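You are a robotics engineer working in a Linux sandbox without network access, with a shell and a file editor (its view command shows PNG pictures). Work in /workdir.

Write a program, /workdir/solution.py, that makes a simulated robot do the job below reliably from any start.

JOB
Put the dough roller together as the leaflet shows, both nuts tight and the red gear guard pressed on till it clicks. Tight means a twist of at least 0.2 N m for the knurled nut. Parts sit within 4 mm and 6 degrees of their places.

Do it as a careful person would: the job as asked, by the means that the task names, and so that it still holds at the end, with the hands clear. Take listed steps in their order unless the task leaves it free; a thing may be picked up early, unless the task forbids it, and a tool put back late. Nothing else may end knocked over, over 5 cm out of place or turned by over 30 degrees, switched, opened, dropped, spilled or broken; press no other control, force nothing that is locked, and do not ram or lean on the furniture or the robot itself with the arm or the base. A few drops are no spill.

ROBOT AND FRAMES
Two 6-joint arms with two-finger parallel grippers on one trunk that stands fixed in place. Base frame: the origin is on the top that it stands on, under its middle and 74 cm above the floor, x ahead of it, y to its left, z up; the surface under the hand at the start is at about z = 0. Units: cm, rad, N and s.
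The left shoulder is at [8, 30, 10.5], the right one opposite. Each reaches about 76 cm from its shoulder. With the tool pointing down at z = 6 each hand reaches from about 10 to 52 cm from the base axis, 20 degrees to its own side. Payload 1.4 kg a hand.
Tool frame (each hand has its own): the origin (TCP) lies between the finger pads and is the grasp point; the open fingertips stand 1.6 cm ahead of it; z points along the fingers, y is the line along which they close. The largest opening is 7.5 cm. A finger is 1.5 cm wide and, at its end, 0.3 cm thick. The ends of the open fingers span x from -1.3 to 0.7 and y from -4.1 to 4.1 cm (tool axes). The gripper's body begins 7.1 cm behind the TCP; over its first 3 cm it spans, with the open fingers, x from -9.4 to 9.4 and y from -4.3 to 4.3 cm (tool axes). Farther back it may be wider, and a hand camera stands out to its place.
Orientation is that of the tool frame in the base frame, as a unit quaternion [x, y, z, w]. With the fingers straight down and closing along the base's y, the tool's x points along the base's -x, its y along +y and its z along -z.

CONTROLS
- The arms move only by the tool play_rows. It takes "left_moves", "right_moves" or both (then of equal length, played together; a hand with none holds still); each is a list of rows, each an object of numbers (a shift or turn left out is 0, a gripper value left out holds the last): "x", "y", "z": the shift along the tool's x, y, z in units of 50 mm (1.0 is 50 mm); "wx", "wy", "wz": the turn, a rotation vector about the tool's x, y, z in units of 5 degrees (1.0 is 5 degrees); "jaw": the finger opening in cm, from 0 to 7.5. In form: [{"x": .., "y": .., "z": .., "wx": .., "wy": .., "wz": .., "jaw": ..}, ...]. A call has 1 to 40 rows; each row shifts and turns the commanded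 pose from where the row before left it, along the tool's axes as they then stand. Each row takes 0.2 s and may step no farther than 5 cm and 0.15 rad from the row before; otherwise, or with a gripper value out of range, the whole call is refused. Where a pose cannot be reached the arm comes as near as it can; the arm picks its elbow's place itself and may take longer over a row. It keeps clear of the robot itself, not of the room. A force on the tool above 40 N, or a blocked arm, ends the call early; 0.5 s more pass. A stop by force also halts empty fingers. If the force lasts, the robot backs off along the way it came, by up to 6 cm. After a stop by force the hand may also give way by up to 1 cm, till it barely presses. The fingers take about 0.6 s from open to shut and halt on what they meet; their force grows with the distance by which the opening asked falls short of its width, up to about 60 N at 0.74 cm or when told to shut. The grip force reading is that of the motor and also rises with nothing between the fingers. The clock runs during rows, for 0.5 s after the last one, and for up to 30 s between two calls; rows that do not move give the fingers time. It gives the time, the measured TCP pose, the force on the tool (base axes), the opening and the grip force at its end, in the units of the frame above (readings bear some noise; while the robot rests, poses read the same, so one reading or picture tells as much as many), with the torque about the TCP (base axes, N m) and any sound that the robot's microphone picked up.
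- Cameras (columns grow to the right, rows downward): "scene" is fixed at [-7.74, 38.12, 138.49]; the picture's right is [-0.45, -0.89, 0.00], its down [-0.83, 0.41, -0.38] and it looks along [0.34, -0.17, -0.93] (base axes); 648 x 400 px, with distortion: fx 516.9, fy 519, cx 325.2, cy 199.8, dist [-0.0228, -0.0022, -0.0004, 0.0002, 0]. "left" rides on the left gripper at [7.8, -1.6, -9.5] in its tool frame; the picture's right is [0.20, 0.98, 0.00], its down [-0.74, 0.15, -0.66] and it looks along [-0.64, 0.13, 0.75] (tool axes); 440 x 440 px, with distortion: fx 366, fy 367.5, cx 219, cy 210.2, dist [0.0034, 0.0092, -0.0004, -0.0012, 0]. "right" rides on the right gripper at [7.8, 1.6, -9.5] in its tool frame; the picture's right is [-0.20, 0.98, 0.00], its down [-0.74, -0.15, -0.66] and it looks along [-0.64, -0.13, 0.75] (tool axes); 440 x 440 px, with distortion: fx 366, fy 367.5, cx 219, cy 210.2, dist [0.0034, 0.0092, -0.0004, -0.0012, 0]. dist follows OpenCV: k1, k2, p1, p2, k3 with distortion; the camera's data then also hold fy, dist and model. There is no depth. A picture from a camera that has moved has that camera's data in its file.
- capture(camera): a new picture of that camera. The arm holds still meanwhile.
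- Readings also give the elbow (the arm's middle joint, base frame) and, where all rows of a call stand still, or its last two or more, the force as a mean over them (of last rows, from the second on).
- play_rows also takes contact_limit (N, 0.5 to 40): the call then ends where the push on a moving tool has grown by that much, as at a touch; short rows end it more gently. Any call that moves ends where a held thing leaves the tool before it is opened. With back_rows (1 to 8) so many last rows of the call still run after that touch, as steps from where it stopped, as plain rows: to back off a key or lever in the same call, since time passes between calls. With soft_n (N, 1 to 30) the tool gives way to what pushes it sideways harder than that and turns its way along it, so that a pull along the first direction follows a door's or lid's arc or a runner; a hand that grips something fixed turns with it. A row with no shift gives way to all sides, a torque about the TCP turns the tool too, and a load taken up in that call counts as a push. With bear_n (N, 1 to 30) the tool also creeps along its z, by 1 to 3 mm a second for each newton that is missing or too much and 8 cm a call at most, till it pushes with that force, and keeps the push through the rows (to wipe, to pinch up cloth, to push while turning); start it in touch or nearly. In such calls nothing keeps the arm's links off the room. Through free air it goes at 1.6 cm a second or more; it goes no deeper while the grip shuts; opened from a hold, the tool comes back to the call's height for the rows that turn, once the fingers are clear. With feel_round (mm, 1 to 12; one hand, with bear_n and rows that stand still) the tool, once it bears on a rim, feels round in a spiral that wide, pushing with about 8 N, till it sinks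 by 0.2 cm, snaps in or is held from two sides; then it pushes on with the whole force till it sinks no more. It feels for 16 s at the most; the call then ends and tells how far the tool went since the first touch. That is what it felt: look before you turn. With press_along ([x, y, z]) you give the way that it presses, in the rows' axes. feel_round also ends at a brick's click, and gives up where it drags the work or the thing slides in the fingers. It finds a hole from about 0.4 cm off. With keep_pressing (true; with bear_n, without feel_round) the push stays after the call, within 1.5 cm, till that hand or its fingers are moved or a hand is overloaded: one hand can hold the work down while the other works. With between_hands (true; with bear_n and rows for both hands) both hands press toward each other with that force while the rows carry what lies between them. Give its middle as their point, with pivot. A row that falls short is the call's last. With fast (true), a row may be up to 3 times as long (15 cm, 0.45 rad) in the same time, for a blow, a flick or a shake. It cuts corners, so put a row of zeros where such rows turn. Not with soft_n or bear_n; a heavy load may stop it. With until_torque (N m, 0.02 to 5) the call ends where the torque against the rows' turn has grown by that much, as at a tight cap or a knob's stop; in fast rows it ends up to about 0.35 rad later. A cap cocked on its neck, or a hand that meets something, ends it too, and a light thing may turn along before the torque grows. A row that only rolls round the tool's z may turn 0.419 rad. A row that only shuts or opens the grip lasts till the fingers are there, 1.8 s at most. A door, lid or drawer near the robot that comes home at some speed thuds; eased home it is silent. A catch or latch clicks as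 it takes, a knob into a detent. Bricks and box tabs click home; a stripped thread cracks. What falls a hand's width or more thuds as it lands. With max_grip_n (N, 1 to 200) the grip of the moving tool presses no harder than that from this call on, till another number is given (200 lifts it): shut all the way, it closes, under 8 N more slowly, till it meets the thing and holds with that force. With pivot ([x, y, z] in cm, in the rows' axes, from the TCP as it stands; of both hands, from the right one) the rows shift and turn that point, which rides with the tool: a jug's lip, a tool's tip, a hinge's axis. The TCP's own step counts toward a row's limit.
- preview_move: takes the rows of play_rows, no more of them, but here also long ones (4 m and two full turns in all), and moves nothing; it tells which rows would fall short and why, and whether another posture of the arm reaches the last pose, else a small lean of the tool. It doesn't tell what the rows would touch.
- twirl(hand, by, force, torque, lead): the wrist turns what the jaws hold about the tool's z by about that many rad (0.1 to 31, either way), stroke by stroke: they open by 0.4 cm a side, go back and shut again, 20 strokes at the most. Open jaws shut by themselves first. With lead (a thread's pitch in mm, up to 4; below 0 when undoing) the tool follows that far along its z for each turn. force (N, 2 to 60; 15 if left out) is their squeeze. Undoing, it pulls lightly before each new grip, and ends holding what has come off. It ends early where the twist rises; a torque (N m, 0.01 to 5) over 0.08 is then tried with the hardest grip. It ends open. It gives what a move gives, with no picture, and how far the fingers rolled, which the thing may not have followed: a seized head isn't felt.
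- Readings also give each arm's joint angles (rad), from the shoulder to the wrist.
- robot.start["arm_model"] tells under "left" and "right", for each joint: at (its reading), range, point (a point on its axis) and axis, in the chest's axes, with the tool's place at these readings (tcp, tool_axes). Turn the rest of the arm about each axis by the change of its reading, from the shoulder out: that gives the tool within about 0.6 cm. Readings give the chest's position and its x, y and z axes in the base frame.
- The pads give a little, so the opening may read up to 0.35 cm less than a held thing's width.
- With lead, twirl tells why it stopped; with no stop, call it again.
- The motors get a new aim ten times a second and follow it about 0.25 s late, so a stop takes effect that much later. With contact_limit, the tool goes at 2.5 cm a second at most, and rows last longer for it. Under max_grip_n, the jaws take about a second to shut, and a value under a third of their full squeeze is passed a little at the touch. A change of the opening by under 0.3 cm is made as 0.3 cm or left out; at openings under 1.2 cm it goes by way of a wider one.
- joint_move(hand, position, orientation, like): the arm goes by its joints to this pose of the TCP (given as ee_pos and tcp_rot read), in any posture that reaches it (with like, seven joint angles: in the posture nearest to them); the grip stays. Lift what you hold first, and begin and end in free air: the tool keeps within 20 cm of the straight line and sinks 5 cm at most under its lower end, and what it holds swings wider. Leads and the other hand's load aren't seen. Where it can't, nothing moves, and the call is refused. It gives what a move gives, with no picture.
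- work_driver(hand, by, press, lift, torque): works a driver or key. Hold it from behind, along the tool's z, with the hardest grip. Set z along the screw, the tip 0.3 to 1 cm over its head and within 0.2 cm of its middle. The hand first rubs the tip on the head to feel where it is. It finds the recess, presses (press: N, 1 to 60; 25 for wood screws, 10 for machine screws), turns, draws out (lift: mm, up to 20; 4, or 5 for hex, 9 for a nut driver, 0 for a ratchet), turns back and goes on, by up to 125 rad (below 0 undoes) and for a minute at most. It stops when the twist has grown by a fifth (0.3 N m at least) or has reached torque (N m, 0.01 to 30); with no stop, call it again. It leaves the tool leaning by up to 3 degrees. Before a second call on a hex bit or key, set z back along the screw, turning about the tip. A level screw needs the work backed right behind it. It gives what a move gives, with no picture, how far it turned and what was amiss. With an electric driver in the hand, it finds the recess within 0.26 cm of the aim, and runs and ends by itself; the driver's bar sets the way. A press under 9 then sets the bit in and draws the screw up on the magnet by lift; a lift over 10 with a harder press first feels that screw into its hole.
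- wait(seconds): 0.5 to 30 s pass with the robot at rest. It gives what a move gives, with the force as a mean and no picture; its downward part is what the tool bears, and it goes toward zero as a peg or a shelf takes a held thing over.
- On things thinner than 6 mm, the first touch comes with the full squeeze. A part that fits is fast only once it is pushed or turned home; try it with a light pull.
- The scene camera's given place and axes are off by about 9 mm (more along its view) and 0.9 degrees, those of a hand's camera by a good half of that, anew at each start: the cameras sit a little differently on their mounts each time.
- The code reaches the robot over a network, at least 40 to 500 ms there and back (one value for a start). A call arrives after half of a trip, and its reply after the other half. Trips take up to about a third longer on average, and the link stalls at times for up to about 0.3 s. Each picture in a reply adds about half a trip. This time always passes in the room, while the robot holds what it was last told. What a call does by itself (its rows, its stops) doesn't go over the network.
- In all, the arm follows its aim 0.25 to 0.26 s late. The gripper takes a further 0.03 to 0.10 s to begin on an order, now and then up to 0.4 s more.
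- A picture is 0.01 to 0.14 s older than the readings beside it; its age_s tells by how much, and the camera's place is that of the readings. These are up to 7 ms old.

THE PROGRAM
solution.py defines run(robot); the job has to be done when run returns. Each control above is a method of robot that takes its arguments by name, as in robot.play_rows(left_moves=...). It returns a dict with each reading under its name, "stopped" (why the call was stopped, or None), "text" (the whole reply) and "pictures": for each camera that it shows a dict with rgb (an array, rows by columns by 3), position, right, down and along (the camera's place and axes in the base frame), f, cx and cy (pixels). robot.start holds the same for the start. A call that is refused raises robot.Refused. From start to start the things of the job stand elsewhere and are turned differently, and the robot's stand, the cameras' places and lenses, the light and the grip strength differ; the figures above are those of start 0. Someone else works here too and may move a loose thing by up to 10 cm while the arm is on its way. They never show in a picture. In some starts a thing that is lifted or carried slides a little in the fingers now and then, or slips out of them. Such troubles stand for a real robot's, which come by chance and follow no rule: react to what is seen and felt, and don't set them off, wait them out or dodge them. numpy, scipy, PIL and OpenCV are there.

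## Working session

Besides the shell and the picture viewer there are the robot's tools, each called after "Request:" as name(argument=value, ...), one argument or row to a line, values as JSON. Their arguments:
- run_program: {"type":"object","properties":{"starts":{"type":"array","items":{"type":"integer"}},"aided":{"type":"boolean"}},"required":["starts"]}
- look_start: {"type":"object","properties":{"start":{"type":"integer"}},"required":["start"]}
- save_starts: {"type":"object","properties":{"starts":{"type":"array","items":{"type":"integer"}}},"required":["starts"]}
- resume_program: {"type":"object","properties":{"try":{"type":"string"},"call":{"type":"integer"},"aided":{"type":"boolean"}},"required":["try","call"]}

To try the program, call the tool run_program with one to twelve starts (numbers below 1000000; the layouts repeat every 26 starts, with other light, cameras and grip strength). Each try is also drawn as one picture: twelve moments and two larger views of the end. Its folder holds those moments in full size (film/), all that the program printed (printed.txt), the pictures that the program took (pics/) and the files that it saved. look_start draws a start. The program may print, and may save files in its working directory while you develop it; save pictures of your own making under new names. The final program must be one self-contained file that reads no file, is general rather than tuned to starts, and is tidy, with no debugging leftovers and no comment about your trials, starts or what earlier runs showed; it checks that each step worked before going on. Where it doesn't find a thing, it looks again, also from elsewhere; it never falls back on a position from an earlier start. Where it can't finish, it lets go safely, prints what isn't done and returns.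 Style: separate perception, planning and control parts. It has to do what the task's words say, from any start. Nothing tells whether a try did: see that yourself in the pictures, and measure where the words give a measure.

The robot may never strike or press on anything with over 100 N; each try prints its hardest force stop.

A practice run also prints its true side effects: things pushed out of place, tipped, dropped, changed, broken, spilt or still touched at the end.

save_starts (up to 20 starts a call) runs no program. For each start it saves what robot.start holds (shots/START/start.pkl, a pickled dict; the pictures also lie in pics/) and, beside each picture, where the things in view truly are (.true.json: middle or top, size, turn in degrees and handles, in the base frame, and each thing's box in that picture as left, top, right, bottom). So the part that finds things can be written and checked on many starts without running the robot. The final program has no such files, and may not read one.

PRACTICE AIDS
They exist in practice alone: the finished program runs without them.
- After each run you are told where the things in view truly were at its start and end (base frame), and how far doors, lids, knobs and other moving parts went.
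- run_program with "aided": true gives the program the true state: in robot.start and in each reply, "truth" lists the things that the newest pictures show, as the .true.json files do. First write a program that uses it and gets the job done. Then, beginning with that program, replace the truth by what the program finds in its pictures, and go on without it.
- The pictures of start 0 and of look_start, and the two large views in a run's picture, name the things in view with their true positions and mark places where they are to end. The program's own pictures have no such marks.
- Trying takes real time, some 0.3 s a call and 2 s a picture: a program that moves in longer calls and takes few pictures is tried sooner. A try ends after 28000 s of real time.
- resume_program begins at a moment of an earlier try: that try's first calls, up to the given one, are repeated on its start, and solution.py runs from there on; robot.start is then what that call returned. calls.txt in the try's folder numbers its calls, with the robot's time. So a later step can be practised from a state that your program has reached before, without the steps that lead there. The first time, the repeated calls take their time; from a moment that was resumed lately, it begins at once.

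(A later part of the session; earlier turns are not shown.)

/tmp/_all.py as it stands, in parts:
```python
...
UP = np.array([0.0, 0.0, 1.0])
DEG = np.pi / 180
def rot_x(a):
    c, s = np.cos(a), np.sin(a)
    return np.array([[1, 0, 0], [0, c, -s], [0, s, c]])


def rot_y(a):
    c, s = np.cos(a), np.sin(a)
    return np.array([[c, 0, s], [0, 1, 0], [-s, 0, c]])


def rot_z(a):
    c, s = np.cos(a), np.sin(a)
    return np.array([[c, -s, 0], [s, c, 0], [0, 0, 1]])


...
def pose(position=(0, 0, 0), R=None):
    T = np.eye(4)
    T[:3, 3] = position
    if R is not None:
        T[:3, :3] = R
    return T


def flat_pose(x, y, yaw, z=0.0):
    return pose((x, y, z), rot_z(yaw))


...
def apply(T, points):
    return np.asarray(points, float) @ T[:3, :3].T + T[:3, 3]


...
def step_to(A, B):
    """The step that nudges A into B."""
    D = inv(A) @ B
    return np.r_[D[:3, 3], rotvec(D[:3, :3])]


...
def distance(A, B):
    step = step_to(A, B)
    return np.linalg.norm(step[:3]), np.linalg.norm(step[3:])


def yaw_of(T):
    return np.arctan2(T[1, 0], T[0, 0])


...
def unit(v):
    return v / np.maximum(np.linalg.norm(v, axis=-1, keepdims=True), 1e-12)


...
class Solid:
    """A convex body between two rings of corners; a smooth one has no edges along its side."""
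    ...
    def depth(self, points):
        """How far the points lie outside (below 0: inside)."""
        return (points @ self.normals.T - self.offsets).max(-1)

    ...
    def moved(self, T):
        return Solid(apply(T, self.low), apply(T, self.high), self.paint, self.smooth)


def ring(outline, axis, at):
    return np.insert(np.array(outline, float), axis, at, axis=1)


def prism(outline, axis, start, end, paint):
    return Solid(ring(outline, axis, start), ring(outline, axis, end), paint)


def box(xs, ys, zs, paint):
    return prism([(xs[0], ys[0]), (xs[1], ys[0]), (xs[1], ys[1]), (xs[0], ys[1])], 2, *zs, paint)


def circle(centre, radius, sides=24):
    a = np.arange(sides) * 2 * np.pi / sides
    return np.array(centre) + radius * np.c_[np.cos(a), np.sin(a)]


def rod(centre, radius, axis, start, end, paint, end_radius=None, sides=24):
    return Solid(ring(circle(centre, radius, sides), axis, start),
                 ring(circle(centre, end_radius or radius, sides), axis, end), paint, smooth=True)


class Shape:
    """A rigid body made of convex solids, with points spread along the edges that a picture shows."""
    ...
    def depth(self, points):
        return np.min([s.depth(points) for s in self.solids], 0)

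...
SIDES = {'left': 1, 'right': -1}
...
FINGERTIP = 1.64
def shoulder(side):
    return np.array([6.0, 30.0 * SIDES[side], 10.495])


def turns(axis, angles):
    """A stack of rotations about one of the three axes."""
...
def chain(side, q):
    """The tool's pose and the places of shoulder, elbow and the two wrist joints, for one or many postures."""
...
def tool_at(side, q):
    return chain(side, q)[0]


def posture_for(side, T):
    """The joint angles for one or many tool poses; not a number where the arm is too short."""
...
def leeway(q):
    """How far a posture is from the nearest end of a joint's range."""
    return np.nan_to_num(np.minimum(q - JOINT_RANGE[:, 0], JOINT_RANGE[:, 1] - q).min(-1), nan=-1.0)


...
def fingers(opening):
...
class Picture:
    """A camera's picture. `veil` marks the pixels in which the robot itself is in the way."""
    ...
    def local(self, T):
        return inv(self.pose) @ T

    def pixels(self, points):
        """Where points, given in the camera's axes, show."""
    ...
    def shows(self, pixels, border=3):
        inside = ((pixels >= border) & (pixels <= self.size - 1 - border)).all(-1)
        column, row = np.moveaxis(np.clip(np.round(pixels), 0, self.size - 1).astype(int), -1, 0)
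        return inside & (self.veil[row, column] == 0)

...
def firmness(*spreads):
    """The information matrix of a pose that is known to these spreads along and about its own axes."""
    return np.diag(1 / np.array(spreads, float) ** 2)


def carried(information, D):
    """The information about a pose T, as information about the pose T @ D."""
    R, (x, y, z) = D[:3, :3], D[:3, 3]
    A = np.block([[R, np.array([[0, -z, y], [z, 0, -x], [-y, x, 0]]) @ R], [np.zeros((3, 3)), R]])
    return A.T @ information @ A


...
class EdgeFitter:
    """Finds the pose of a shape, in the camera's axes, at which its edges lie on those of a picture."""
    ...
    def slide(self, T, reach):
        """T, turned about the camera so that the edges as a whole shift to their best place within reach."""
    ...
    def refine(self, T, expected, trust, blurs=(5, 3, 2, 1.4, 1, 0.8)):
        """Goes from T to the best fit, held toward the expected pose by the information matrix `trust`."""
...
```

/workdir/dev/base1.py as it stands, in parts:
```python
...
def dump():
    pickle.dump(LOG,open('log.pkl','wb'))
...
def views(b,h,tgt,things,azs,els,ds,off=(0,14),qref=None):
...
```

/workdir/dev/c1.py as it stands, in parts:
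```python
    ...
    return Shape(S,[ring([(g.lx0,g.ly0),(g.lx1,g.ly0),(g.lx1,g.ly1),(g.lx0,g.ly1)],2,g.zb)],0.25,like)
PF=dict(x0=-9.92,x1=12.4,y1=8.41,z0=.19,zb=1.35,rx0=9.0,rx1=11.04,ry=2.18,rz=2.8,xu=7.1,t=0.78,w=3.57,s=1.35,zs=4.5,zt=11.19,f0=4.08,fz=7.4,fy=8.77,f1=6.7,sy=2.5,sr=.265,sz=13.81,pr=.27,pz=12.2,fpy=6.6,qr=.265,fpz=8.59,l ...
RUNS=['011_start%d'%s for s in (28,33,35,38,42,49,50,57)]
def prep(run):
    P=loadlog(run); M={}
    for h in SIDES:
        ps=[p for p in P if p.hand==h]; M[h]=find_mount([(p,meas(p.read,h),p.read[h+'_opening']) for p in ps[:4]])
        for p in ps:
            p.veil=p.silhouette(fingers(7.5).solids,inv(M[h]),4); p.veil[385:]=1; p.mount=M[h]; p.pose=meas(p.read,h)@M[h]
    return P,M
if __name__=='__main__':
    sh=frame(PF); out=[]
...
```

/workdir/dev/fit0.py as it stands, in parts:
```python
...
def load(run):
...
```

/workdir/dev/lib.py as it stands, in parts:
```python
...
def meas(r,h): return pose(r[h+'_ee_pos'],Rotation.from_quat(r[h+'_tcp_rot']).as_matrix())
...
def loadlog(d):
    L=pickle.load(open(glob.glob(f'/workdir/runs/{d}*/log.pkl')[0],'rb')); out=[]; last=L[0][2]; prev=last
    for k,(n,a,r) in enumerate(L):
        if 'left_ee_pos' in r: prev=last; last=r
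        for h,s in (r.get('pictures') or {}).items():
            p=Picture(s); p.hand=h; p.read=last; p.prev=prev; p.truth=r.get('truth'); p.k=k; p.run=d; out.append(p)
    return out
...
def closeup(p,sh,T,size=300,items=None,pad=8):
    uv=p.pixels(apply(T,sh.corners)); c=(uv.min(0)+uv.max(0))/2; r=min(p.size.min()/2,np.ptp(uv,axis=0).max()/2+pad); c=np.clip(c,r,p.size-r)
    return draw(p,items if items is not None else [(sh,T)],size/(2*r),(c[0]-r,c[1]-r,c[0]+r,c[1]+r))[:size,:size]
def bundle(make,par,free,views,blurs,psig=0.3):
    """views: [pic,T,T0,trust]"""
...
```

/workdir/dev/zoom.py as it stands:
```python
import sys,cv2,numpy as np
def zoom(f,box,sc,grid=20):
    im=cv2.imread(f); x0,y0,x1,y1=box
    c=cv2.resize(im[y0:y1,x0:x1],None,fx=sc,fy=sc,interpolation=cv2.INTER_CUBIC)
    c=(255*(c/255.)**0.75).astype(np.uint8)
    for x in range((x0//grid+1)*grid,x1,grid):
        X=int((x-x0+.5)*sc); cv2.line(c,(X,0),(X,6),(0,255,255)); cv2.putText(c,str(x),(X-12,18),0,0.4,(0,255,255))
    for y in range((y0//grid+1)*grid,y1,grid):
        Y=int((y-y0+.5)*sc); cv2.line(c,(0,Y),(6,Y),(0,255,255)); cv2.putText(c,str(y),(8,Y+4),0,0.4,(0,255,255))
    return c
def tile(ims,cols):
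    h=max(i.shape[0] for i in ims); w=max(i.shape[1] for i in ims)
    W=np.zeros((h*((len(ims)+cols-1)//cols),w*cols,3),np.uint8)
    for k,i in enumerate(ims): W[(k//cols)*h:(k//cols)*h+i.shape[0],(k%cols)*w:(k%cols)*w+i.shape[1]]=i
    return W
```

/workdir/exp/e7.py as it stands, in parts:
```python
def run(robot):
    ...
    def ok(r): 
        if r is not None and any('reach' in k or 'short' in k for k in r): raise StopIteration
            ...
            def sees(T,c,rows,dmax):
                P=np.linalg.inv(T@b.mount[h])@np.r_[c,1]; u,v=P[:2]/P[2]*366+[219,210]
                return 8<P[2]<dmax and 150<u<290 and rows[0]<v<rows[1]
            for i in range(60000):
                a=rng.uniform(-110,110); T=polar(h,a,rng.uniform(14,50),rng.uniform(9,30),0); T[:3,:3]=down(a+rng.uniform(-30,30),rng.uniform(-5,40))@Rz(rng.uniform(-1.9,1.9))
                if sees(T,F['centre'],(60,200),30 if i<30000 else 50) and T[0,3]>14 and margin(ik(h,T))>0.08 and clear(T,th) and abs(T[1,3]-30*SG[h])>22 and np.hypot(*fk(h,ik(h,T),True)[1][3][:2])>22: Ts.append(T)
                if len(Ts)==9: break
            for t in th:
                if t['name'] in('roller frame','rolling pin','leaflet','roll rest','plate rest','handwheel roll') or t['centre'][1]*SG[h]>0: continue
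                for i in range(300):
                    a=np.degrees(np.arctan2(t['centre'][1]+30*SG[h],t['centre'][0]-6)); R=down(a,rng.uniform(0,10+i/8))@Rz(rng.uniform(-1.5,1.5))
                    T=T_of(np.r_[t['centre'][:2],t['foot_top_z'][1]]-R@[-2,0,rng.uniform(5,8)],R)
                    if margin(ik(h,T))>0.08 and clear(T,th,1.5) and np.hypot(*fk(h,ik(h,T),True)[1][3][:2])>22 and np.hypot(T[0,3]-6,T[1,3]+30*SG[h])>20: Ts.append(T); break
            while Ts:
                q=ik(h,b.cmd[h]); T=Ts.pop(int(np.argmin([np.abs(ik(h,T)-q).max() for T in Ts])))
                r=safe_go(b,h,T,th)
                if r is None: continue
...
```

```bash
cd /workdir && cat /tmp/c2.txt; cat > src/e_calibration.py <<'E'


# ======================================================================================
# Perception: where the hands truly are
# ======================================================================================

class Calibration:
    """Learns each arm's joint offsets and the shift of its foot from its camera's views of the frame."""

    SPREAD = np.r_[np.array([0.6, 0.7, 0.5, 2.0, 1.3, 2.6]) * DEG, 0.45, 0.3, 0.12]
    TOOL_SAG = pose((-0.12, 0.0, -0.15))
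    PIVOT = pose((0, 0, 8))
    SLOP = np.diag(np.r_[[0.06] * 3, [0.1 * DEG] * 3] ** 2)

    def __init__(self):
        self.errors = {side: np.zeros(9) for side in SIDES}
        self.frames, self.views = [], []

    def true_tool(self, side, q, errors=None):
        errors = self.errors[side] if errors is None else errors
        return pose(errors[6:]) @ tool_at(side, q + errors[:6]) @ self.TOOL_SAG

    def posture(self, side, T):
        """The joint readings at which the tool truly has this pose (or these poses)."""
        errors = self.errors[side]
        return posture_for(side, pose(-errors[6:]) @ T @ inv(self.TOOL_SAG)) - errors[:6]

    def count(self, side):
        return sum(view[0] == side for view in self.views)

    @property
    def frame(self):
        return flat_pose(*self.frames[-1])

    def frame_is_near(self, T):
        """Starts a new record of the frame's place, as after it has been moved."""
        self.frames.append(np.array([T[0, 3], T[1, 3], yaw_of(T)]))

    def add(self, side, q, seen, information):
        """Takes in the frame's pose in the tool's axes, as seen at the joint readings q."""
        spread = np.linalg.inv(carried(information, self.PIVOT) + np.eye(6)) + self.SLOP
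        weight = np.linalg.cholesky(np.linalg.inv(spread)).T
        self.views.append((side, q, seen @ self.PIVOT, weight, len(self.frames) - 1))
        own = [view for view in self.views if view[0] == side]
        if len(own) > 40:
            self.views = [view for view in self.views if view is not own[10]]
        self.solve()

    def solve(self):
        sides, postures, seen, weights, record = (np.array(column) for column in zip(*self.views))
        start = np.array(self.frames)

        def misfit(x):
            tools = np.zeros_like(seen)
            for side, errors in zip(SIDES, x[:18].reshape(2, 9) * self.SPREAD):
                tools[sides == side] = self.true_tool(side, postures[sides == side], errors)
            frames = np.array([inv(flat_pose(*frame) @ self.PIVOT) for frame in start + x[18:].reshape(-1, 3)])
            D = frames[record] @ tools @ seen
            steps = np.c_[D[:, :3, 3], Rotation.from_matrix(D[:, :3, :3]).as_rotvec()]
            return np.r_[np.einsum('nij,nj->ni', weights, steps).ravel(), x[:18], 0.1 * x[18:]]

        x = np.r_[np.concatenate([self.errors[side] / self.SPREAD for side in SIDES]), np.zeros(start.size)]
        x = least_squares(misfit, x, loss='soft_l1', f_scale=2.5, max_nfev=6).x
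        self.errors = dict(zip(SIDES, x[:18].reshape(2, 9) * self.SPREAD))
        self.frames = list(start + x[18:].reshape(-1, 3))
E
cd dev; cat > c5.py <<'E'
from c1 import *
import importlib
D=pickle.load(open('/tmp/cal.pkl','rb')); V={}
for run in RUNS:
    P,M=prep(run); C=Calibration(); O=[o for o in D if o['run']==run]; C.frame_is_near(O[0]['F']); E=[]; t0=time.time()
    for o in O:
        q=posture_for(o['h'],o['tool']); E.append(distance(C.true_tool(o['h'],q)@o['mount']@o['fit']['pose']@C.PIVOT,C.frame@C.PIVOT))
        C.add(o['h'],q,o['mount']@o['fit']['pose'],o['fit']['information'])
    G=O[0]['F']@inv(C.frame); print(run,np.array(E)[:,0].round(2),step_to(C.frame,O[0]['F']).round(2)[[0,1,5]],round(time.time()-t0,1))
    for p in P:
        if p.hand=='scene': continue
        p.pose=G@C.true_tool(p.hand,posture_for(p.hand,meas(p.read,p.hand)))@p.mount
        for t in p.truth:
            c=apply(inv(p.pose),t['centre']); uv=p.pixels(c)
            if c[2]<(24 if 'roll' not in t['name'] else 32) and p.shows(uv,40): V.setdefault(t['name'],[]).append((dict(rgb=p.rgb,f=p.focal[0],fy=p.focal[1],cx=p.centre[0],cy=p.centre[1],dist=p.lens,position=p.pose[:3,3],right=p.pose[:3,0],down=p.pose[:3,1],along=p.pose[:3,2]),p.veil,t,run,p.k))
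print({k:len(v) for k,v in V.items()}); pickle.dump(V,open('/tmp/partviews.pkl','wb'))
E
python c5.py
```

```text
x0=-9.885(0.007) x1=12.392(0.007) y1=8.389(0.004) z0=0.162(0.015) zb=1.382(0.011) rx0=9.002(0.009) rx1=11.036(0.009) ry=2.145(0.012) rz=2.808(0.016) t=0.776(0.001) w=3.564(0.003) s=1.338(0.003) zs=4.476(0.012) zt=11.185(0.009) f0=4.074(0.015) fz=7.385(0.009) fy=8.775(0.006) f1=6.699(0.014) sy=2.501(0.004) sr=0.258(0.003) pr=0.265(0.004) pz=12.199(0.011) fpy=6.616(0.005) qr=0.257(0.003) fpz=8.600(0.011) lx0=-5.042(0.012) lx1=5.045(0.012) ly0=-8.034(0.006) ly1=-6.005(0.006)
support [0.03 0.61 0.64 0.7 ] 48
011_start28 [1.12 1.02 1.16 0.39 0.09 0.18 0.12 0.13 0.2  0.63 0.16 0.12 0.22 0.11 0.16 0.11 0.15 0.12] [ 0.15  0.06 -0.01] 0.6
011_start33 [1.86 0.98 1.11 0.33 0.21 0.13 0.31 0.23 0.44 0.59 0.74 0.2  0.03 0.14 0.13 0.14 0.23 0.16 0.11] [-0.45  0.53 -0.  ] 0.9
011_start35 [5.73 4.58 3.26 0.88 0.18 0.51 0.27 0.14 0.15 1.57 0.16 0.19 0.07 0.11 0.2  0.11 0.21 0.12] [-0.23  0.62 -0.01] 0.9
011_start38 [0.5  0.77 0.25 0.21 0.15 0.24 0.08 0.08 0.17 0.5  0.19 0.2  0.09 0.2  0.22 0.07 0.09 0.07] [ 0.47 -0.19 -0.01] 0.8
011_start42 [0.4  0.77 0.44 0.1  0.07 0.2  0.14 0.07 0.29 1.86 0.33 0.16 0.14 0.25 0.1  0.12 0.19 0.13] [ 0.41 -1.08 -0.01] 0.7
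011_start49 [0.37 1.39 0.18 0.16 0.24 0.52 0.14 0.1  0.19 0.08 0.56 0.45 0.13 0.17 0.08 0.19 0.09 0.09 0.08 0.18] [ 0.15  0.15 -0.  ] 0.6
011_start50 [1.37 0.65 0.07 0.09 0.12 0.18 0.09 0.07 0.06 1.82 0.13 0.11 0.11 0.08 0.12 0.28 0.2  0.1 ] [-0.04  0.48  0.02] 0.6
011_start57 [1.07 1.01 0.68 0.18 0.2  0.08 0.09 0.08 0.15 3.6  0.67 0.25 0.51 0.56 0.14 0.25 0.31 0.17 0.54] [-0.44  1.3  -0.01] 0.5
{'bearing cap': 13, 'handwheel roll': 10, 'plain roll': 12, 'roll rest': 14, 'gear guard': 4, 'roller frame': 114, 'feed plate': 14, 'knurled nut': 13, 'short bearing': 11, 'tall bearing': 12, 'plate rest': 3}
```

```bash
cd /workdir && python - <<'E'
s=open('src/e_calibration.py').read()
s=s.replace("        x = least_squares(misfit, x, loss='soft_l1', f_scale=2.5, max_nfev=6).x\n","        for loss in ('linear', 'soft_l1'):\n            x = least_squares(misfit, x, loss=loss, f_scale=2.5, max_nfev=10).x\n")
open('src/e_calibration.py','w').write(s)
s=open('dev/c1.py').read()
a=s.index("PF=dict("); b=s.index("RUNS=")
s=s[:a]+"PF=dict(x0=-9.89,x1=12.39,y1=8.39,z0=.16,zb=1.38,rx0=9.0,rx1=11.04,ry=2.15,rz=2.8,xu=7.1,t=0.776,w=3.565,s=1.338,zs=4.48,zt=11.185,f0=4.07,fz=7.385,fy=8.775,f1=6.7,sy=2.5,sr=.26,sz=13.81,pr=.26,pz=12.2,fpy=6.61,qr=.26,fpz=8.6,lx0=-5.04,lx1=5.04,ly0=-8.03,ly1=-6.0)\n"+s[b:]
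open('dev/c1.py','w').write(s)
E
cd dev; python c1.py >/dev/null; python c5.py | cut -c1-130; cat > c6.py <<'E'
from lib import *
V=pickle.load(open('/tmp/partviews.pkl','rb'))
def bearing(p,like=None):
    g=type('P',(),p); S=[]
    for xs,w in (((-g.x,-g.xi),g.y),((-g.xi,g.xi),g.yi),((g.xi,g.x),g.y)):
        S.append(box(xs,(-w,w),(g.z0,g.zf),'b'))
        for s in (-1,1): S.append(prism([(s*g.s,g.zf),(s*w,g.zf),(s*w,g.h),(s*g.cy,g.h),(s*g.s,g.cz)],0,*xs,'b'))
    return Shape(S,spacing=.1,like=like)
def cap(p,like=None):
    g=type('P',(),p)
    return Shape([box((-g.x,g.x),(-g.y,g.y),(g.z0,g.h),'s')],[ring(circle((0,s*g.y1),g.r1,16),2,g.h) for s in(-1,1)],.1,like)
def plate(p,like=None):
    g=type('P',(),p)
    return Shape([box((-g.x,g.x),(-g.y,g.y),(g.z0,g.t),'w')]+[box((s*g.r0,s*g.r1),(-g.y,g.y),(g.t,g.h),'w') for s in(-1,1)],[ring(circle((s*g.hx,0),g.r,16),2,g.t) for s in(-1,1)],.15,like)
def nut(p,like=None):
    g=type('P',(),p)
    return Shape([rod((0,0),g.rb,2,0,g.z0,'b'),rod((0,0),g.r,2,g.z0,g.h,'b')],[ring(circle((0,0),r),2,g.h) for r in(g.ri,g.rh)],.1,like)
def guard(p,like=None):
    g=type('P',(),p)
    return Shape([box((g.x-g.t,g.x),(-g.y,g.y),(g.z0,g.h),'r'),box((-g.x,g.x),(-g.y,g.y),(g.h-g.t,g.h),'r')]+[box((-g.x,g.x),(s*g.y,s*(g.y-g.t)),(g.z0,g.h),'r') for s in(-1,1)],spacing=.15,like=like)
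def roll(p,like=None):
    g=type('P',(),p); c=(0,0)
    S=[rod(c,g.r,0,-g.l,g.l,'s',sides=32),rod(c,g.ra,0,g.e0,g.g0,'s',sides=16),rod(c,g.rg,0,g.g0,g.g1,'s')]
    if 'rw' in p: S+=[rod(c,g.rw,0,g.w0,g.w1,'k',sides=32)]
    return Shape(S,spacing=.15,like=like)
def do(name,make,par,fixed,off=(0,0,0),show=(0,1),sigs=(2,1.5,1,1,.8,.8),minsup=.4):
    sh=make(par); W=[]
    for shot,veil,t,run,k in V[name]:
        if t['foot_top_z'][0]>.05 and 'roll' not in name or t['tilt']>0 and 'roll' not in name: continue
        p=Picture(shot); p.veil=veil; T0=p.local(flat_pose(*t['centre'][:2],t['yaw']*DEG)@pose(off)); f=EdgeFitter(p,sh); L=firmness(.25,.25,.08,.004,.004,.02)
        fit=f.refine(f.slide(T0,18),T0,L,(4,3,2))
        if fit.support>minsup: W.append([p,fit.pose,T0,L])
    print('==',name,len(W)); bundle(make,par,[k for k in par if k not in fixed],W,sigs); sh=make(par); print('dev',np.array([step_to(w[2],w[1]) for w in W]).mean(0),np.array([step_to(w[2],w[1]) for w in W]).std(0))
    return [closeup(W[k%len(W)][0],sh,W[k%len(W)][1],320) for k in show]
I=[]
I+=do('short bearing',bearing,dict(z0=0,x=1.2,xi=.9,y=1.8,yi=1.25,zf=.96,s=.68,cy=.87,cz=2.05,h=2.4),['z0'])
I+=do('tall bearing',bearing,dict(z0=0,x=1.2,xi=.9,y=1.8,yi=1.25,zf=2.8,s=.68,cy=.87,cz=3.85,h=4.2),['z0'])
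I+=do('bearing cap',cap,dict(z0=0,x=.9,y=3.8,h=1.2,y1=2.5,r1=.38),['z0'])
I+=do('feed plate',plate,dict(z0=0,x=8,y=2.5,t=.45,r0=5.44,r1=5.8,h=1.75,hx=7.1,r=.39),['z0'])
I+=do('knurled nut',nut,dict(rb=.8,z0=.7,r=1.35,h=1.7,ri=.81,rh=.31),[],show=(0,3,5))
I+=do('gear guard',guard,dict(z0=0,x=1.25,y=2.8,h=11.9,t=.25),['z0'],show=(0,))
I+=do('plain roll',roll,dict(r=2,l=5.68,ra=.6,e0=-8.7,g0=9.45,g1=10.4,rg=2.2),[],(-.85,0,4.6),show=(0,3,6))
I+=do('handwheel roll',roll,dict(r=2,l=5.68,ra=.6,e0=-11.7,g0=9.45,g1=10.4,rg=2.2,rw=3.95,w0=-12.7,w1=-11.7),['e0'],(1.4,0,4.6),show=(0,3,6))
cv2.imwrite('/tmp/a.png',tile(I,6))
E
python c6.py
```

```text
011_start28 [1.12 0.08 0.18 0.19 0.08 0.18 0.11 0.12 0.2  0.62 0.16 0.13 0.22 0.11 0.18 0.09 0.14 0.1 ] [ 0.13  0.05 -0.01] 1.9
011_start33 [1.86 0.34 0.13 0.34 0.22 0.15 0.3  0.23 0.45 0.6  0.7  0.12 0.06 0.11 0.11 0.13 0.22 0.12 0.11] [-0.44  0.51 -0.  ] 1
011_start35 [5.72 0.73 0.2  0.14 0.21 0.53 0.27 0.14 0.16 1.6  0.08 0.19 0.08 0.11 0.2  0.13 0.21 0.12] [-0.24  0.59 -0.01] 1.8
011_start38 [0.46 0.27 0.12 0.19 0.16 0.23 0.09 0.08 0.16 0.49 0.11 0.2  0.09 0.21 0.22 0.06 0.09 0.06] [ 0.49 -0.2  -0.01] 1.9
011_start42 [0.38 0.2  0.44 0.1  0.07 0.21 0.12 0.05 0.24 1.88 0.29 0.15 0.14 0.26 0.08 0.12 0.19 0.12] [ 0.43 -1.07 -0.01] 1.3
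011_start49 [0.35 1.31 0.27 0.16 0.23 0.52 0.13 0.11 0.19 0.06 0.58 0.46 0.13 0.16 0.09 0.19 0.11 0.07 0.09 0.19] [ 0.13  0.15 -0.
011_start50 [1.36 0.14 0.07 0.09 0.11 0.17 0.07 0.04 0.09 1.81 0.11 0.11 0.11 0.08 0.13 0.29 0.17 0.11] [-0.02  0.45  0.02] 1.3
011_start57 [1.06 0.32 0.1  0.16 0.22 0.08 0.08 0.11 0.17 3.6  0.34 0.26 0.52 0.55 0.15 0.24 0.36 0.17 0.62] [-0.43  1.29 -0.01] 1
{'bearing cap': 13, 'handwheel roll': 10, 'plain roll': 12, 'roll rest': 14, 'gear guard': 4, 'roller frame': 114, 'feed plate': 1
== short bearing 11
x=1.208(0.004) xi=0.886(0.005) y=1.780(0.004) yi=1.224(0.005) zf=0.889(0.017) s=0.677(0.004) cy=0.853(0.005) cz=1.978(0.018) h=2.314(0.013)
support [0.55 0.57 0.6  0.67] 11
dev [ 0.091  0.088 -0.008  0.001 -0.     0.003] [0.121 0.297 0.063 0.001 0.001 0.006]
== tall bearing 12
x=1.202(0.003) xi=0.893(0.004) y=1.794(0.004) yi=1.233(0.005) zf=2.735(0.016) s=0.672(0.004) cy=0.859(0.005) cz=3.805(0.017) h=4.117(0.013)
support [0.58 0.62 0.65 0.74] 12
dev [-0.16  -0.097  0.006 -0.002  0.002  0.001] [0.31  0.207 0.1   0.003 0.004 0.006]
== bearing cap 13
x=0.882(0.003) y=3.742(0.008) h=1.360(0.013) y1=2.472(0.008) r1=0.375(0.005)
support [0.57 0.59 0.62 0.74] 13
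dev [-0.228  0.093 -0.012  0.001 -0.     0.004] [0.441 0.214 0.146 0.003 0.002 0.008]
== feed plate 8
x=8.065(0.016) y=2.526(0.006) t=0.458(0.017) r0=5.455(0.012) r1=5.825(0.013) h=1.622(0.019) hx=7.158(0.017) r=0.393(0.007)
support [0.59 0.61 0.68 0.76] 8
dev [ 0.014 -0.211  0.003 -0.    -0.     0.001] [0.074 0.37  0.186 0.004 0.008 0.005]
== knurled nut 13
rb=0.899(0.092) z0=0.661(0.086) r=1.386(0.007) h=1.691(0.081) ri=0.837(0.006) rh=0.315(0.006)
support [0.68 0.69 0.71 0.75] 13
dev [ 0.049  0.147 -0.001  0.    -0.     0.001] [0.32  0.299 0.106 0.001 0.001 0.001]
== gear guard 4
x=1.229(0.005) y=2.768(0.007) h=11.874(0.036) t=0.233(0.012)
support [0.7  0.77 0.81 0.84] 4
dev [-0.024 -0.106  0.005 -0.002  0.001 -0.003] [0.185 0.236 0.121 0.008 0.006 0.003]
== plain roll 12
r=2.003(0.004) l=5.680(0.010) ra=0.601(0.005) e0=-8.558(0.026) g0=9.417(0.018) g1=10.405(0.030) rg=2.200(0.008)
support [0.56 0.6  0.62 0.75] 12
dev [-0.221 -0.229  0.005  0.     0.001 -0.013] [0.42  0.176 0.164 0.    0.005 0.009]
== handwheel roll 10
r=1.987(0.004) l=5.629(0.011) ra=0.603(0.007) g0=9.308(0.018) g1=10.277(0.022) rg=2.204(0.011) rw=3.883(0.010) w0=-12.674(0.028) w1=-11.592(0.026)
support [0.49 0.54 0.62 0.77] 10
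dev [-0.261 -0.381 -0.044  0.     0.005 -0.016] [0.384 0.189 0.092 0.    0.006 0.014]
```

View /tmp/a.png

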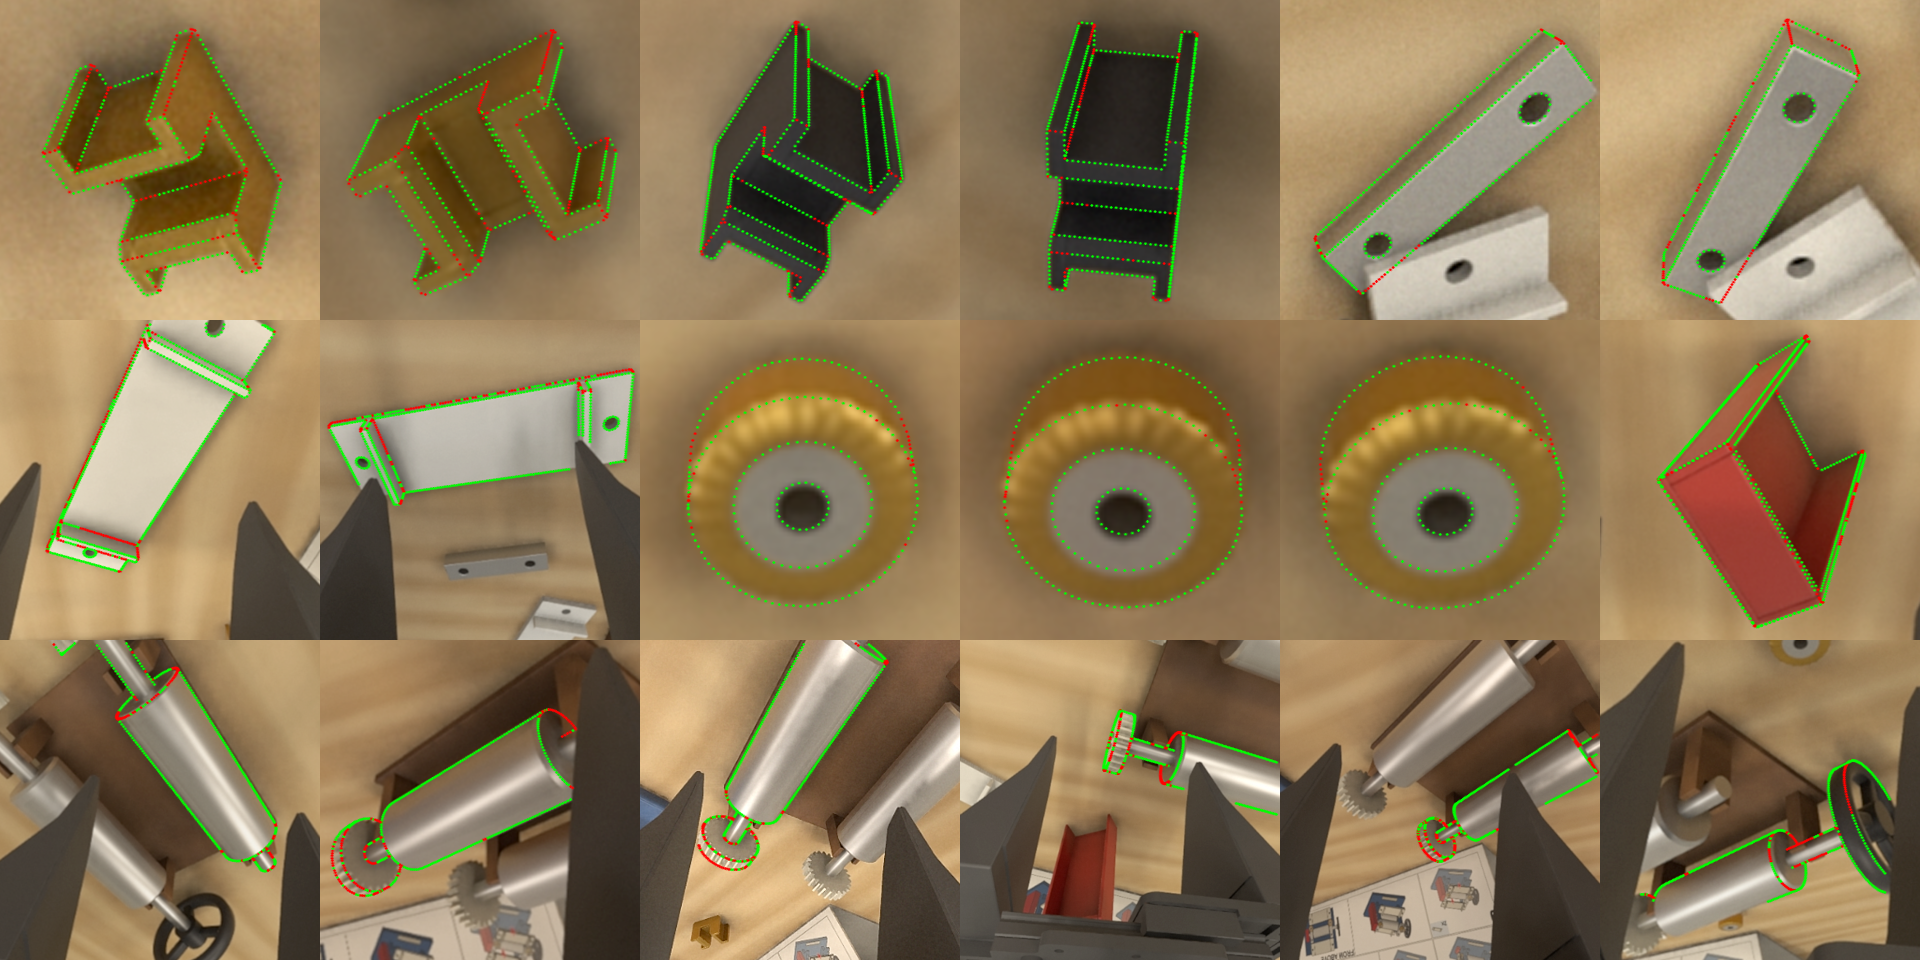

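```bash
cd /workdir
cat > src/c_parts.py <<'E'


# ======================================================================================
# The things on the table, and the leaflet's steps
# ======================================================================================

BOTH = (-1, 1)
UPRIGHT_X, UPRIGHT_TOP, STUD_Y, STUD_TOP, SLOT_FLOOR = 7.1, 11.19, -2.5, 13.8, 4.5
WING_TOP, PLATE_Y, PLATE_PIN_TOP, BASE_TOP, BLOCK_TOP = 7.39, 6.61, 8.6, 1.4, 2.8
HALF_TURN = pose(R=rot_z(np.pi))


@dataclass(eq=False)
class Grip:
    """The tool's pose in a part's axes, the part's width there, and how much the grip is disliked."""
    pose: np.ndarray
    width: float
    cost: float


@dataclass(eq=False)
class Kind:
    """`twins` are the turns that leave it looking the same, `rests` the ways it can lie on the table."""
    name: str
    shape: Shape
    count: int = 1
    twins: list = field(default_factory=lambda: [np.eye(4)])
    rests: list = field(default_factory=lambda: [np.eye(4)])
    grips: list = field(default_factory=list)
    round_about: int = None

    def twin_nearest(self, T, other):
        """The pose that looks like T and is turned most like the other pose."""
        if self.round_about is None:
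            return max((T @ twin for twin in self.twins), key=lambda t: np.trace(t[:3, :3].T @ other[:3, :3]))
        D = T[:3, :3].T @ other[:3, :3]
        i, j = (self.round_about + 1) % 3, (self.round_about + 2) % 3
        return T @ pose(R=turns(self.round_about, np.arctan2(D[j, i] - D[i, j], D[i, i] + D[j, j])))


def lying(shape, *rotations):
    return [pose((0, 0, -(shape.corners @ R.T)[:, 2].min()), R) for R in rotations]


def grips_at(tip, across, toward, width, cost=0.0, pitches=(0, 10, 20, 30, 40, -10, -20)):
    """Grips that close along `across` with the fingertips at `tip`, pointing about along `toward`."""
    grips = []
    across, toward = np.array(across, float), np.array(toward, float)
    for s, pitch in itertools.product(BOTH, pitches):
        R = np.c_[np.cross(s * across, toward), s * across, toward] @ rot_y(-pitch * DEG)
        point = np.array(tip) - toward * 0.5 * abs(np.sin(pitch * DEG))
        grips.append(Grip(pose(point - R @ [0.13, 0, FINGERTIP], R), width, cost + (pitch / 20) ** 2 + (pitch < 0) * 0.3))
    return grips


X, Y, Z = np.eye(3)


def frame_kind():
    solids = [box((-9.89, 12.39), (-8.39, 8.39), (0.16, 1.38), 'blue'), box((9.0, 11.04), (-2.15, 2.15), (1.38, BLOCK_TOP), 'red')]
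    for x in (-UPRIGHT_X, UPRIGHT_X):
        xs = (x - 0.776, x + 0.776)
        solids += [box(xs, (-3.565, 3.565), (1.38, 4.48), 'blue'),
                   rod((x, STUD_Y), 0.26, 2, UPRIGHT_TOP, STUD_TOP, 'steel', sides=12),
                   rod((x, -STUD_Y), 0.26, 2, UPRIGHT_TOP, 12.2, 'steel', sides=12)]
        for s in BOTH:
            wing = [(s * 3.565, 4.07), (s * 3.565, WING_TOP), (s * 8.775, WING_TOP), (s * 8.775, 6.7)]
            solids += [box(xs, (s * 1.338, s * 3.565), (4.48, UPRIGHT_TOP), 'blue'), prism(wing, 0, *xs, 'blue'),
                       rod((x, s * PLATE_Y), 0.26, 2, WING_TOP, PLATE_PIN_TOP, 'steel', sides=12)]
    label = ring([(-5.04, -8.03), (5.04, -8.03), (5.04, -6.0), (-5.04, -6.0)], 2, 1.38)
    return Kind('frame', Shape(solids, [label], 0.25))


def bearing_kind(name, height, paint, tips):
    floor, solids = height - 1.44, []
    for xs, half in (((-1.2, -0.89), 1.79), ((-0.89, 0.89), 1.23), ((0.89, 1.2), 1.79)):
        solids.append(box(xs, (-half, half), (0.04, floor), paint))
        for s in BOTH:
            outline = [(0.675, floor), (half, floor), (half, height - 0.03), (0.855, height - 0.03), (0.675, height - 0.36)]
            solids.append(prism(np.array(outline) * [s, 1], 0, *xs, paint))
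    shape = Shape(solids, spacing=0.1)
    grips = [grip for y, z, cost in tips for grip in grips_at((0, y, z), X, -Z, 2.4, cost)]
    return Kind(name, shape, 2, [np.eye(4), HALF_TURN], lying(shape, np.eye(3)), grips)


def roll_kind(name, wheel):
    solids = [rod((0, 0), 2.0, 0, -5.68, 5.68, 'steel', sides=32), rod((0, 0), 2.2, 0, 9.4, 10.4, 'white'),
              rod((0, 0), 0.6, 0, -11.7 if wheel else -8.6, 9.4, 'steel', sides=16)]
    if wheel:
        solids.append(rod((0, 0), 3.92, 0, -12.75, -11.7, 'black', sides=32))
    grips = [grip for x in (0, -1.2, 1.2, -2.4, 2.4) for grip in grips_at((x, 0, -1.0), Y, -Z, 4.0, 0.25 * x * x)]
    twins = [pose(R=rot_x(a * DEG)) for a in (0, 15, -15, 30, -30, 45, -45)]
    return Kind(name, Shape(solids), 1, twins, [pose((0, 0, 4.6))], grips, round_about=0)


def cap_kind():
    holes = [ring(circle((0, s * STUD_Y), 0.378, 16), 2, 1.2) for s in BOTH]
    shape = Shape([box((-0.89, 0.89), (-3.785, 3.785), (0, 1.2), 'steel')], holes, 0.1)
    grips = [grip for y in (0, -1.2, 1.2) for grip in grips_at((0, y, 0.2), X, -Z, 1.8, 0.4 * y * y)]
    return Kind('cap', shape, 2, [np.eye(4), HALF_TURN], lying(shape, np.eye(3)), grips)


def nut_kind():
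    marks = [ring(circle((0, 0), radius), 2, 1.7) for radius in (0.82, 0.31)]
    shape = Shape([rod((0, 0), 0.85, 2, 0, 0.67, 'brass'), rod((0, 0), 1.36, 2, 0.67, 1.7, 'brass')], marks, 0.1)
    twins = [pose(R=rot_z(a * DEG)) for a in range(0, 360, 20)]
    return Kind('nut', shape, 2, twins, lying(shape, np.eye(3)), grips_at((0, 0, 0.35), Y, -Z, 2.7)[:7], round_about=2)


def guard_kind():
    shape = Shape([box((0.99, 1.23), (-2.77, 2.77), (0, 11.88), 'red'), box((-1.23, 1.23), (-2.77, 2.77), (11.64, 11.88), 'red')]
                  + [box((-1.23, 1.23), (s * 2.53, s * 2.77), (0, 11.88), 'red') for s in BOTH])
    grips = [grip for x, z, cost in ((0.2, 9.6, 0), (0.6, 10.4, 0.5), (0.2, 8.0, 0.5)) for grip in grips_at((x, 0, z), Y, -Z, 5.6, cost)]
    return Kind('guard', shape, 1, rests=lying(shape, np.eye(3)), grips=grips)


def plate_kind():
    holes = [ring(circle((s * UPRIGHT_X, 0), 0.39, 16), 2, 0.48) for s in BOTH]
    shape = Shape([box((-8, 8), (-2.5, 2.5), (0.02, 0.48), 'white')]
                  + [box((s * 5.41, s * 5.78), (-2.5, 2.5), (0.48, 1.68), 'white') for s in BOTH], holes)
    grips = [grip for x in (0, -1.5, 1.5) for grip in grips_at((x, 0, 0.04), Y, -Z, 5.0, 0.6 + 0.3 * x * x)]
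    grips += [grip for s in BOTH for y in (0, -1.2, 1.2) for grip in grips_at((s * 5.6, y, 0.68), X, -Z, 0.4, 0.3 * y * y)]
    return Kind('plate', shape, 2, [np.eye(4), HALF_TURN], lying(shape, np.eye(3)), grips)


def roll_rest_kind():
    solids = [box((-8.5, 8.5), (-6, 6), (0, 0.4), 'brown')]
    for x, y in itertools.product((-6.9, 6.9), (-4.5, 4.5)):
        solids.append(box((x - 0.5, x + 0.5), (y - 1.2, y + 1.2), (0.4, 4.0), 'brown'))
        solids += [box((x - 0.5, x + 0.5), (y + s * 0.7, y + s * 1.2), (4.0, 4.8), 'brown') for s in BOTH]
    return Kind('roll rest', Shape(solids, spacing=0.3), twins=[np.eye(4), HALF_TURN])


def plate_rest_kind():
    solids = [box((s * 3.5, s * 4.5), (-7.2, 7.2), (0, 1.2), 'brown') for s in BOTH] + [box((-3.5, 3.5), (-0.5, 0.5), (0, 0.8), 'brown')]
    return Kind('plate rest', Shape(solids, spacing=0.3), twins=[np.eye(4), HALF_TURN])


def leaflet_kind():
    sheet = prism([(0, 0), (0.6, 0), (13.6, 26.5), (13, 26.7)], 0, -21, 21, 'white')
    return Kind('leaflet', Shape([sheet], spacing=0.6))


FRAME, CAP, NUT, GUARD, PLATE = frame_kind(), cap_kind(), nut_kind(), guard_kind(), plate_kind()
SHORT_BEARING = bearing_kind('short bearing', 2.4, 'brass', [(0, 0.22, 0), (1.2, 0.9, 1.0), (-1.2, 0.9, 1.0)])
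TALL_BEARING = bearing_kind('tall bearing', 4.2, 'black', [(0, 1.7, 0)])
PLAIN_ROLL, WHEEL_ROLL = roll_kind('plain roll', False), roll_kind('handwheel roll', True)
ROLL_REST, PLATE_REST, LEAFLET = roll_rest_kind(), plate_rest_kind(), leaflet_kind()
ROLLING_PIN = Kind('rolling pin', Shape([rod((0, 2.75), 2.75, 0, -13, 13, 'wood'), rod((0, 2.75), 1.3, 0, -21, 21, 'wood')], spacing=0.5))


@dataclass(eq=False)
class Step:
    """A part's place in the frame's axes. `way` holds the shifts from that place, in their order, through
    which the part comes to it; at the `gate` shift, the last free one, it is lined up."""
    kind: Kind
    seat: np.ndarray
    way: list

    @property
    def gate(self):
        return self.way[-1]


def straight_down(kind, x, y, z, free_at, *higher):
    return Step(kind, pose((x, y, z)), [UP * (level - z) for level in (*higher, free_at)])


def leaflet_steps():
    """The steps in the leaflet's order; those within one list may come in either order."""
    ends = (-UPRIGHT_X, UPRIGHT_X)
    return [
        [straight_down(SHORT_BEARING, x, 0, SLOT_FLOOR, UPRIGHT_TOP + 0.45) for x in ends],
        [straight_down(PLAIN_ROLL, 0, 0, SLOT_FLOOR + 1.56, SLOT_FLOOR + 4.6, UPRIGHT_TOP + 1.2)],
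        [straight_down(TALL_BEARING, x, 0, SLOT_FLOOR + 2.4, UPRIGHT_TOP + 0.45) for x in ends],
        [straight_down(WHEEL_ROLL, 0, 0, SLOT_FLOOR + 5.76, UPRIGHT_TOP + 1.9)],
        [straight_down(CAP, x, 0, UPRIGHT_TOP, STUD_TOP + 0.4) for x in ends],
        [straight_down(NUT, x, STUD_Y, UPRIGHT_TOP + 1.2, STUD_TOP + 0.4) for x in ends],
        [Step(GUARD, pose((9.9, 0, BASE_TOP)), [np.array([2.6, 0, 1.8]), np.array([0, 0, 1.8])])],
        [straight_down(PLATE, 0, s * PLATE_Y, WING_TOP, PLATE_PIN_TOP + 0.45) for s in BOTH]]


@dataclass(eq=False)
class Thing:
    """Something on the table. `exact` tells that a hand's camera has measured it since it last moved."""
    kind: Kind
    pose: np.ndarray
    exact: bool = False

    @property
    def middle(self):
        return apply(self.pose, self.kind.shape.middle)
E
cat > src/h_space.py <<'E'


# ======================================================================================
# Planning: free space and paths
# ======================================================================================

def beam(start, end, half_width):
    """A box around the line between two points."""
    along = unit(np.array(end, float) - start)
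    u = unit(np.cross(along, [0.01, 0.02, 1.0]))
    square = half_width * (circle((0, 0), 1.08, 8) @ [u, np.cross(along, u)])
    return Solid(start + square - along * half_width * 0.7, end + square + along * half_width * 0.7, 'arm')


def hand_solids(side, opening):
    """The gripper with its camera, in the tool's axes."""
    y = -1.6 * SIDES[side]
    wide = max(4.3, opening / 2 + 2.7)
    return fingers(round(opening, 1)).solids + [
        box((-9.4, 0.7), (-4.3, 4.3), (-10.1, -6.3), 'hand'), rod((-4.4, 0), 3.4, 2, -20, -10.1, 'hand', sides=8),
        box((6.2, 9.4), (y - 1.6, y + 1.6), (-11.8, -8.2), 'hand'), beam(np.array([-2, 0, -13.5]), np.array([7, y, -11.2]), 1.0)
    ] + [box((-9.2, 0.7), (s * opening / 2, s * wide), (-7.1, -5.5), 'hand') for s in BOTH]


def arm_solids(side, q, opening):
    T, joints = chain(side, q)
    links = [beam(a, b, width) for a, b, width in zip(joints, joints[1:], (4.2, 4.6, 3.6))]
    return links + [solid.moved(T) for solid in hand_solids(side, opening)]


def foot_solids(side):
    x, y, _ = shoulder(side)
    return [box((x - 4, x + 4), (y - 10.2, y + 10.2), (0, 2), 'arm'), rod((x, y), 5.0, 2, 0, 14, 'arm', sides=12)]


MAST = [rod((0, 0), 5.5, 2, 0, 4, 'arm', sides=12), rod((0, 0), 3.5, 2, 0, 95, 'arm', sides=8)]


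def skin(solids, spacing):
    """Points spread over the outside of solids."""
    points = []
    for solid in solids:
        low, high = solid.low, solid.high
        ahead_low, ahead_high = np.roll(low, -1, 0), np.roll(high, -1, 0)
        patches = list(zip(low, ahead_low, high, ahead_high))
        for end in (low, high):
            patches += [(a, b, end.mean(0), end.mean(0)) for a, b in zip(end, np.roll(end, -1, 0))]
        for a, b, c, d in patches:
            u, v = (np.linspace(0, 1, int(np.linalg.norm(e) / spacing * 2) + 2) for e in (b - a, c - a))
            u, v = u[:, None, None], v[None, :, None]
            points.append(((a + u * (b - a)) * (1 - v) + (c + u * (d - c)) * v).reshape(-1, 3))
    points = np.vstack(points)
    points = points[np.min([solid.depth(points) for solid in solids], 0) > -0.05]
    outermost = np.argsort(-np.linalg.norm(points - points.mean(0), axis=1), kind='stable')
    first = np.unique(np.floor(points[outermost] / spacing), axis=0, return_index=True)[1]
    return np.vstack([points[outermost[first]]] + [solid.corners for solid in solids if not solid.smooth])


@functools.lru_cache(200)
def hand_skin(side, opening, spacing):
    return skin(hand_solids(side, opening), spacing)


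@functools.lru_cache(50)
def part_skin(kind, spacing):
    return skin(kind.shape.solids, spacing)


class Space:
    """Obstacles, as groups of solids, and how far points stay from them."""

    FAR = 3.0

    def __init__(self, groups):
        self.groups = []
        for solids in groups:
            bounds = np.array([[solid.corners.min(0), solid.corners.max(0)] for solid in solids]) + [[-self.FAR], [self.FAR]]
            self.groups.append((bounds[:, 0].min(0), bounds[:, 1].max(0), list(zip(solids, bounds))))

    def gaps(self, points):
        """For each cloud of points (the last axis but one), its least distance from an obstacle."""
        flat = points.reshape(-1, 3)
        gap, low, high = np.full(len(flat), self.FAR), flat.min(0), flat.max(0)
        for group_low, group_high, members in self.groups:
            if (group_low < high).all() and (group_high > low).all():
                near = np.flatnonzero(((flat > group_low) & (flat < group_high)).all(1))
                some = flat[near]
                for solid, (solid_low, solid_high) in members if len(near) else ():
                    inside = ((some > solid_low) & (some < solid_high)).all(1)
                    gap[near[inside]] = np.minimum(gap[near[inside]], solid.depth(some[inside]))
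        return gap.reshape(points.shape[:-1]).min(-1)


def placed(points, poses):
    """A cloud of points at each of several poses."""
    poses = np.asarray(poses)
    return points @ np.swapaxes(poses[..., :3, :3], -1, -2) + poses[..., None, :3, 3]
E
cat > dev/reach.py <<'E'
from lib import *
NAMES={'short bearing':SHORT_BEARING,'tall bearing':TALL_BEARING,'bearing cap':CAP,'plain roll':PLAIN_ROLL,'handwheel roll':WHEEL_ROLL,'feed plate':PLATE,'knurled nut':NUT,'gear guard':GUARD,'roller frame':FRAME,'roll rest':ROLL_REST,'plate rest':PLATE_REST,'rolling pin':ROLLING_PIN}
def thing_of(t):
    k=NAMES[t['name']]; T=flat_pose(*t['centre'][:2],t['yaw']*DEG,t['centre'][2])
    off={FRAME:(-1.25,0,-6.9),PLAIN_ROLL:(-.85,0,0),WHEEL_ROLL:(1.4,0,0)}.get(k,(0,0,-t['size'][2]/2))
    return Thing(k,T@pose(off))
def layout(s):
    out=[]
    for u in (s,s+26):
        for f in glob.glob(f'/workdir/shots/{u}/pics/*.true.json'):
            for t in json.load(open(f))['things']:
                if t['name'] in NAMES and not any(o['name']==t['name'] and o['centre']==t['centre'] for o in out): out.append(t)
    return [thing_of(t) for t in out]
if __name__=='__main__':
  # seat feasibility in the frame's own axes (collision only)
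  done=[Thing(FRAME,np.eye(4))]; OK={}
  for group in leaflet_steps():
    for st in group:
        sp=Space([[s.moved(t.pose) for s in t.kind.shape.solids] for t in done]+[[s.moved(o.seat) for s in o.kind.shape.solids] for o in group if o is not st])
        G=[(g,tw) for g in st.kind.grips for tw in st.kind.twins]; T=np.array([st.seat@tw@g.pose for g,tw in G])
        gap=np.array([sp.gaps(placed(hand_skin('left',round(g.width+.8,1),.7),t)) for (g,_),t in zip(G,T)])
        OK[st]=(G,T,gap); print(st.kind.name,len(G),(gap>.1).sum(),min(g.cost for (g,_),x in zip(G,gap) if x>.1))
    done+=[Thing(s.kind,s.seat) for s in group]
  for s in range(26):
    th=layout(s); F=[t for t in th if t.kind is FRAME][0].pose; line=f'{s:2d} ({F[0,3]:3.0f},{F[1,3]:3.0f},{yaw_of(F)/DEG:4.0f}) '
    for st,(G,T,gap) in OK.items():
        cost=np.array([g.cost for g,_ in G]); best={}; direct=99
        for h in SIDES:
            W=F@T; ok=gap>.1
            for w in st.way+[0*UP]: W2=W.copy(); W2[:,:3,3]+=F[:3,:3]@w; ok&=leeway(posture_for(h,W2))>.04
            best[h]=cost[ok].min() if ok.any() else 99
            for t in th:
                if t.kind is st.kind and ok.any():
                    P=np.array([t.pose@tw@g.pose for g,tw in G]); P2=P.copy(); P2[:,2,3]+=2; ok2=(leeway(posture_for(h,P))>.04)&(leeway(posture_for(h,P2))>.04)
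                    n=len(st.kind.twins); both=ok.reshape(-1,n).any(1)&ok2.reshape(-1,n).any(1)
                    if both.any(): direct=min(direct,cost[::n][both].min())
        h=min(best,key=best.get); line+=f'{h[0].upper()}{best[h]:.1f}/{direct:.1f} '.replace('99.0','--').rjust(10)
    print(line)
E
cd dev; time python reach.py
```

```text
short bearing 84 84 0.0
short bearing 84 84 0.0
plain roll 490 171 0.25
tall bearing 28 28 0.0
tall bearing 28 28 0.0
handwheel roll 490 282 0.0Traceback (most recent call last):
  File "/workdir/dev/reach.py", line 22, in <module>
    OK[st]=(G,T,gap); print(st.kind.name,len(G),(gap>.1).sum(),min(g.cost for (g,_),x in zip(G,gap) if x>.1))
                                                               ~~~^^^^^^^^^^^^^^^^^^^^^^^^^^^^^^^^^^^^^^^^^^
ValueError: min() iterable argument is empty

real	0m3.510s
user	0m3.177s
sys	0m0.163s
```

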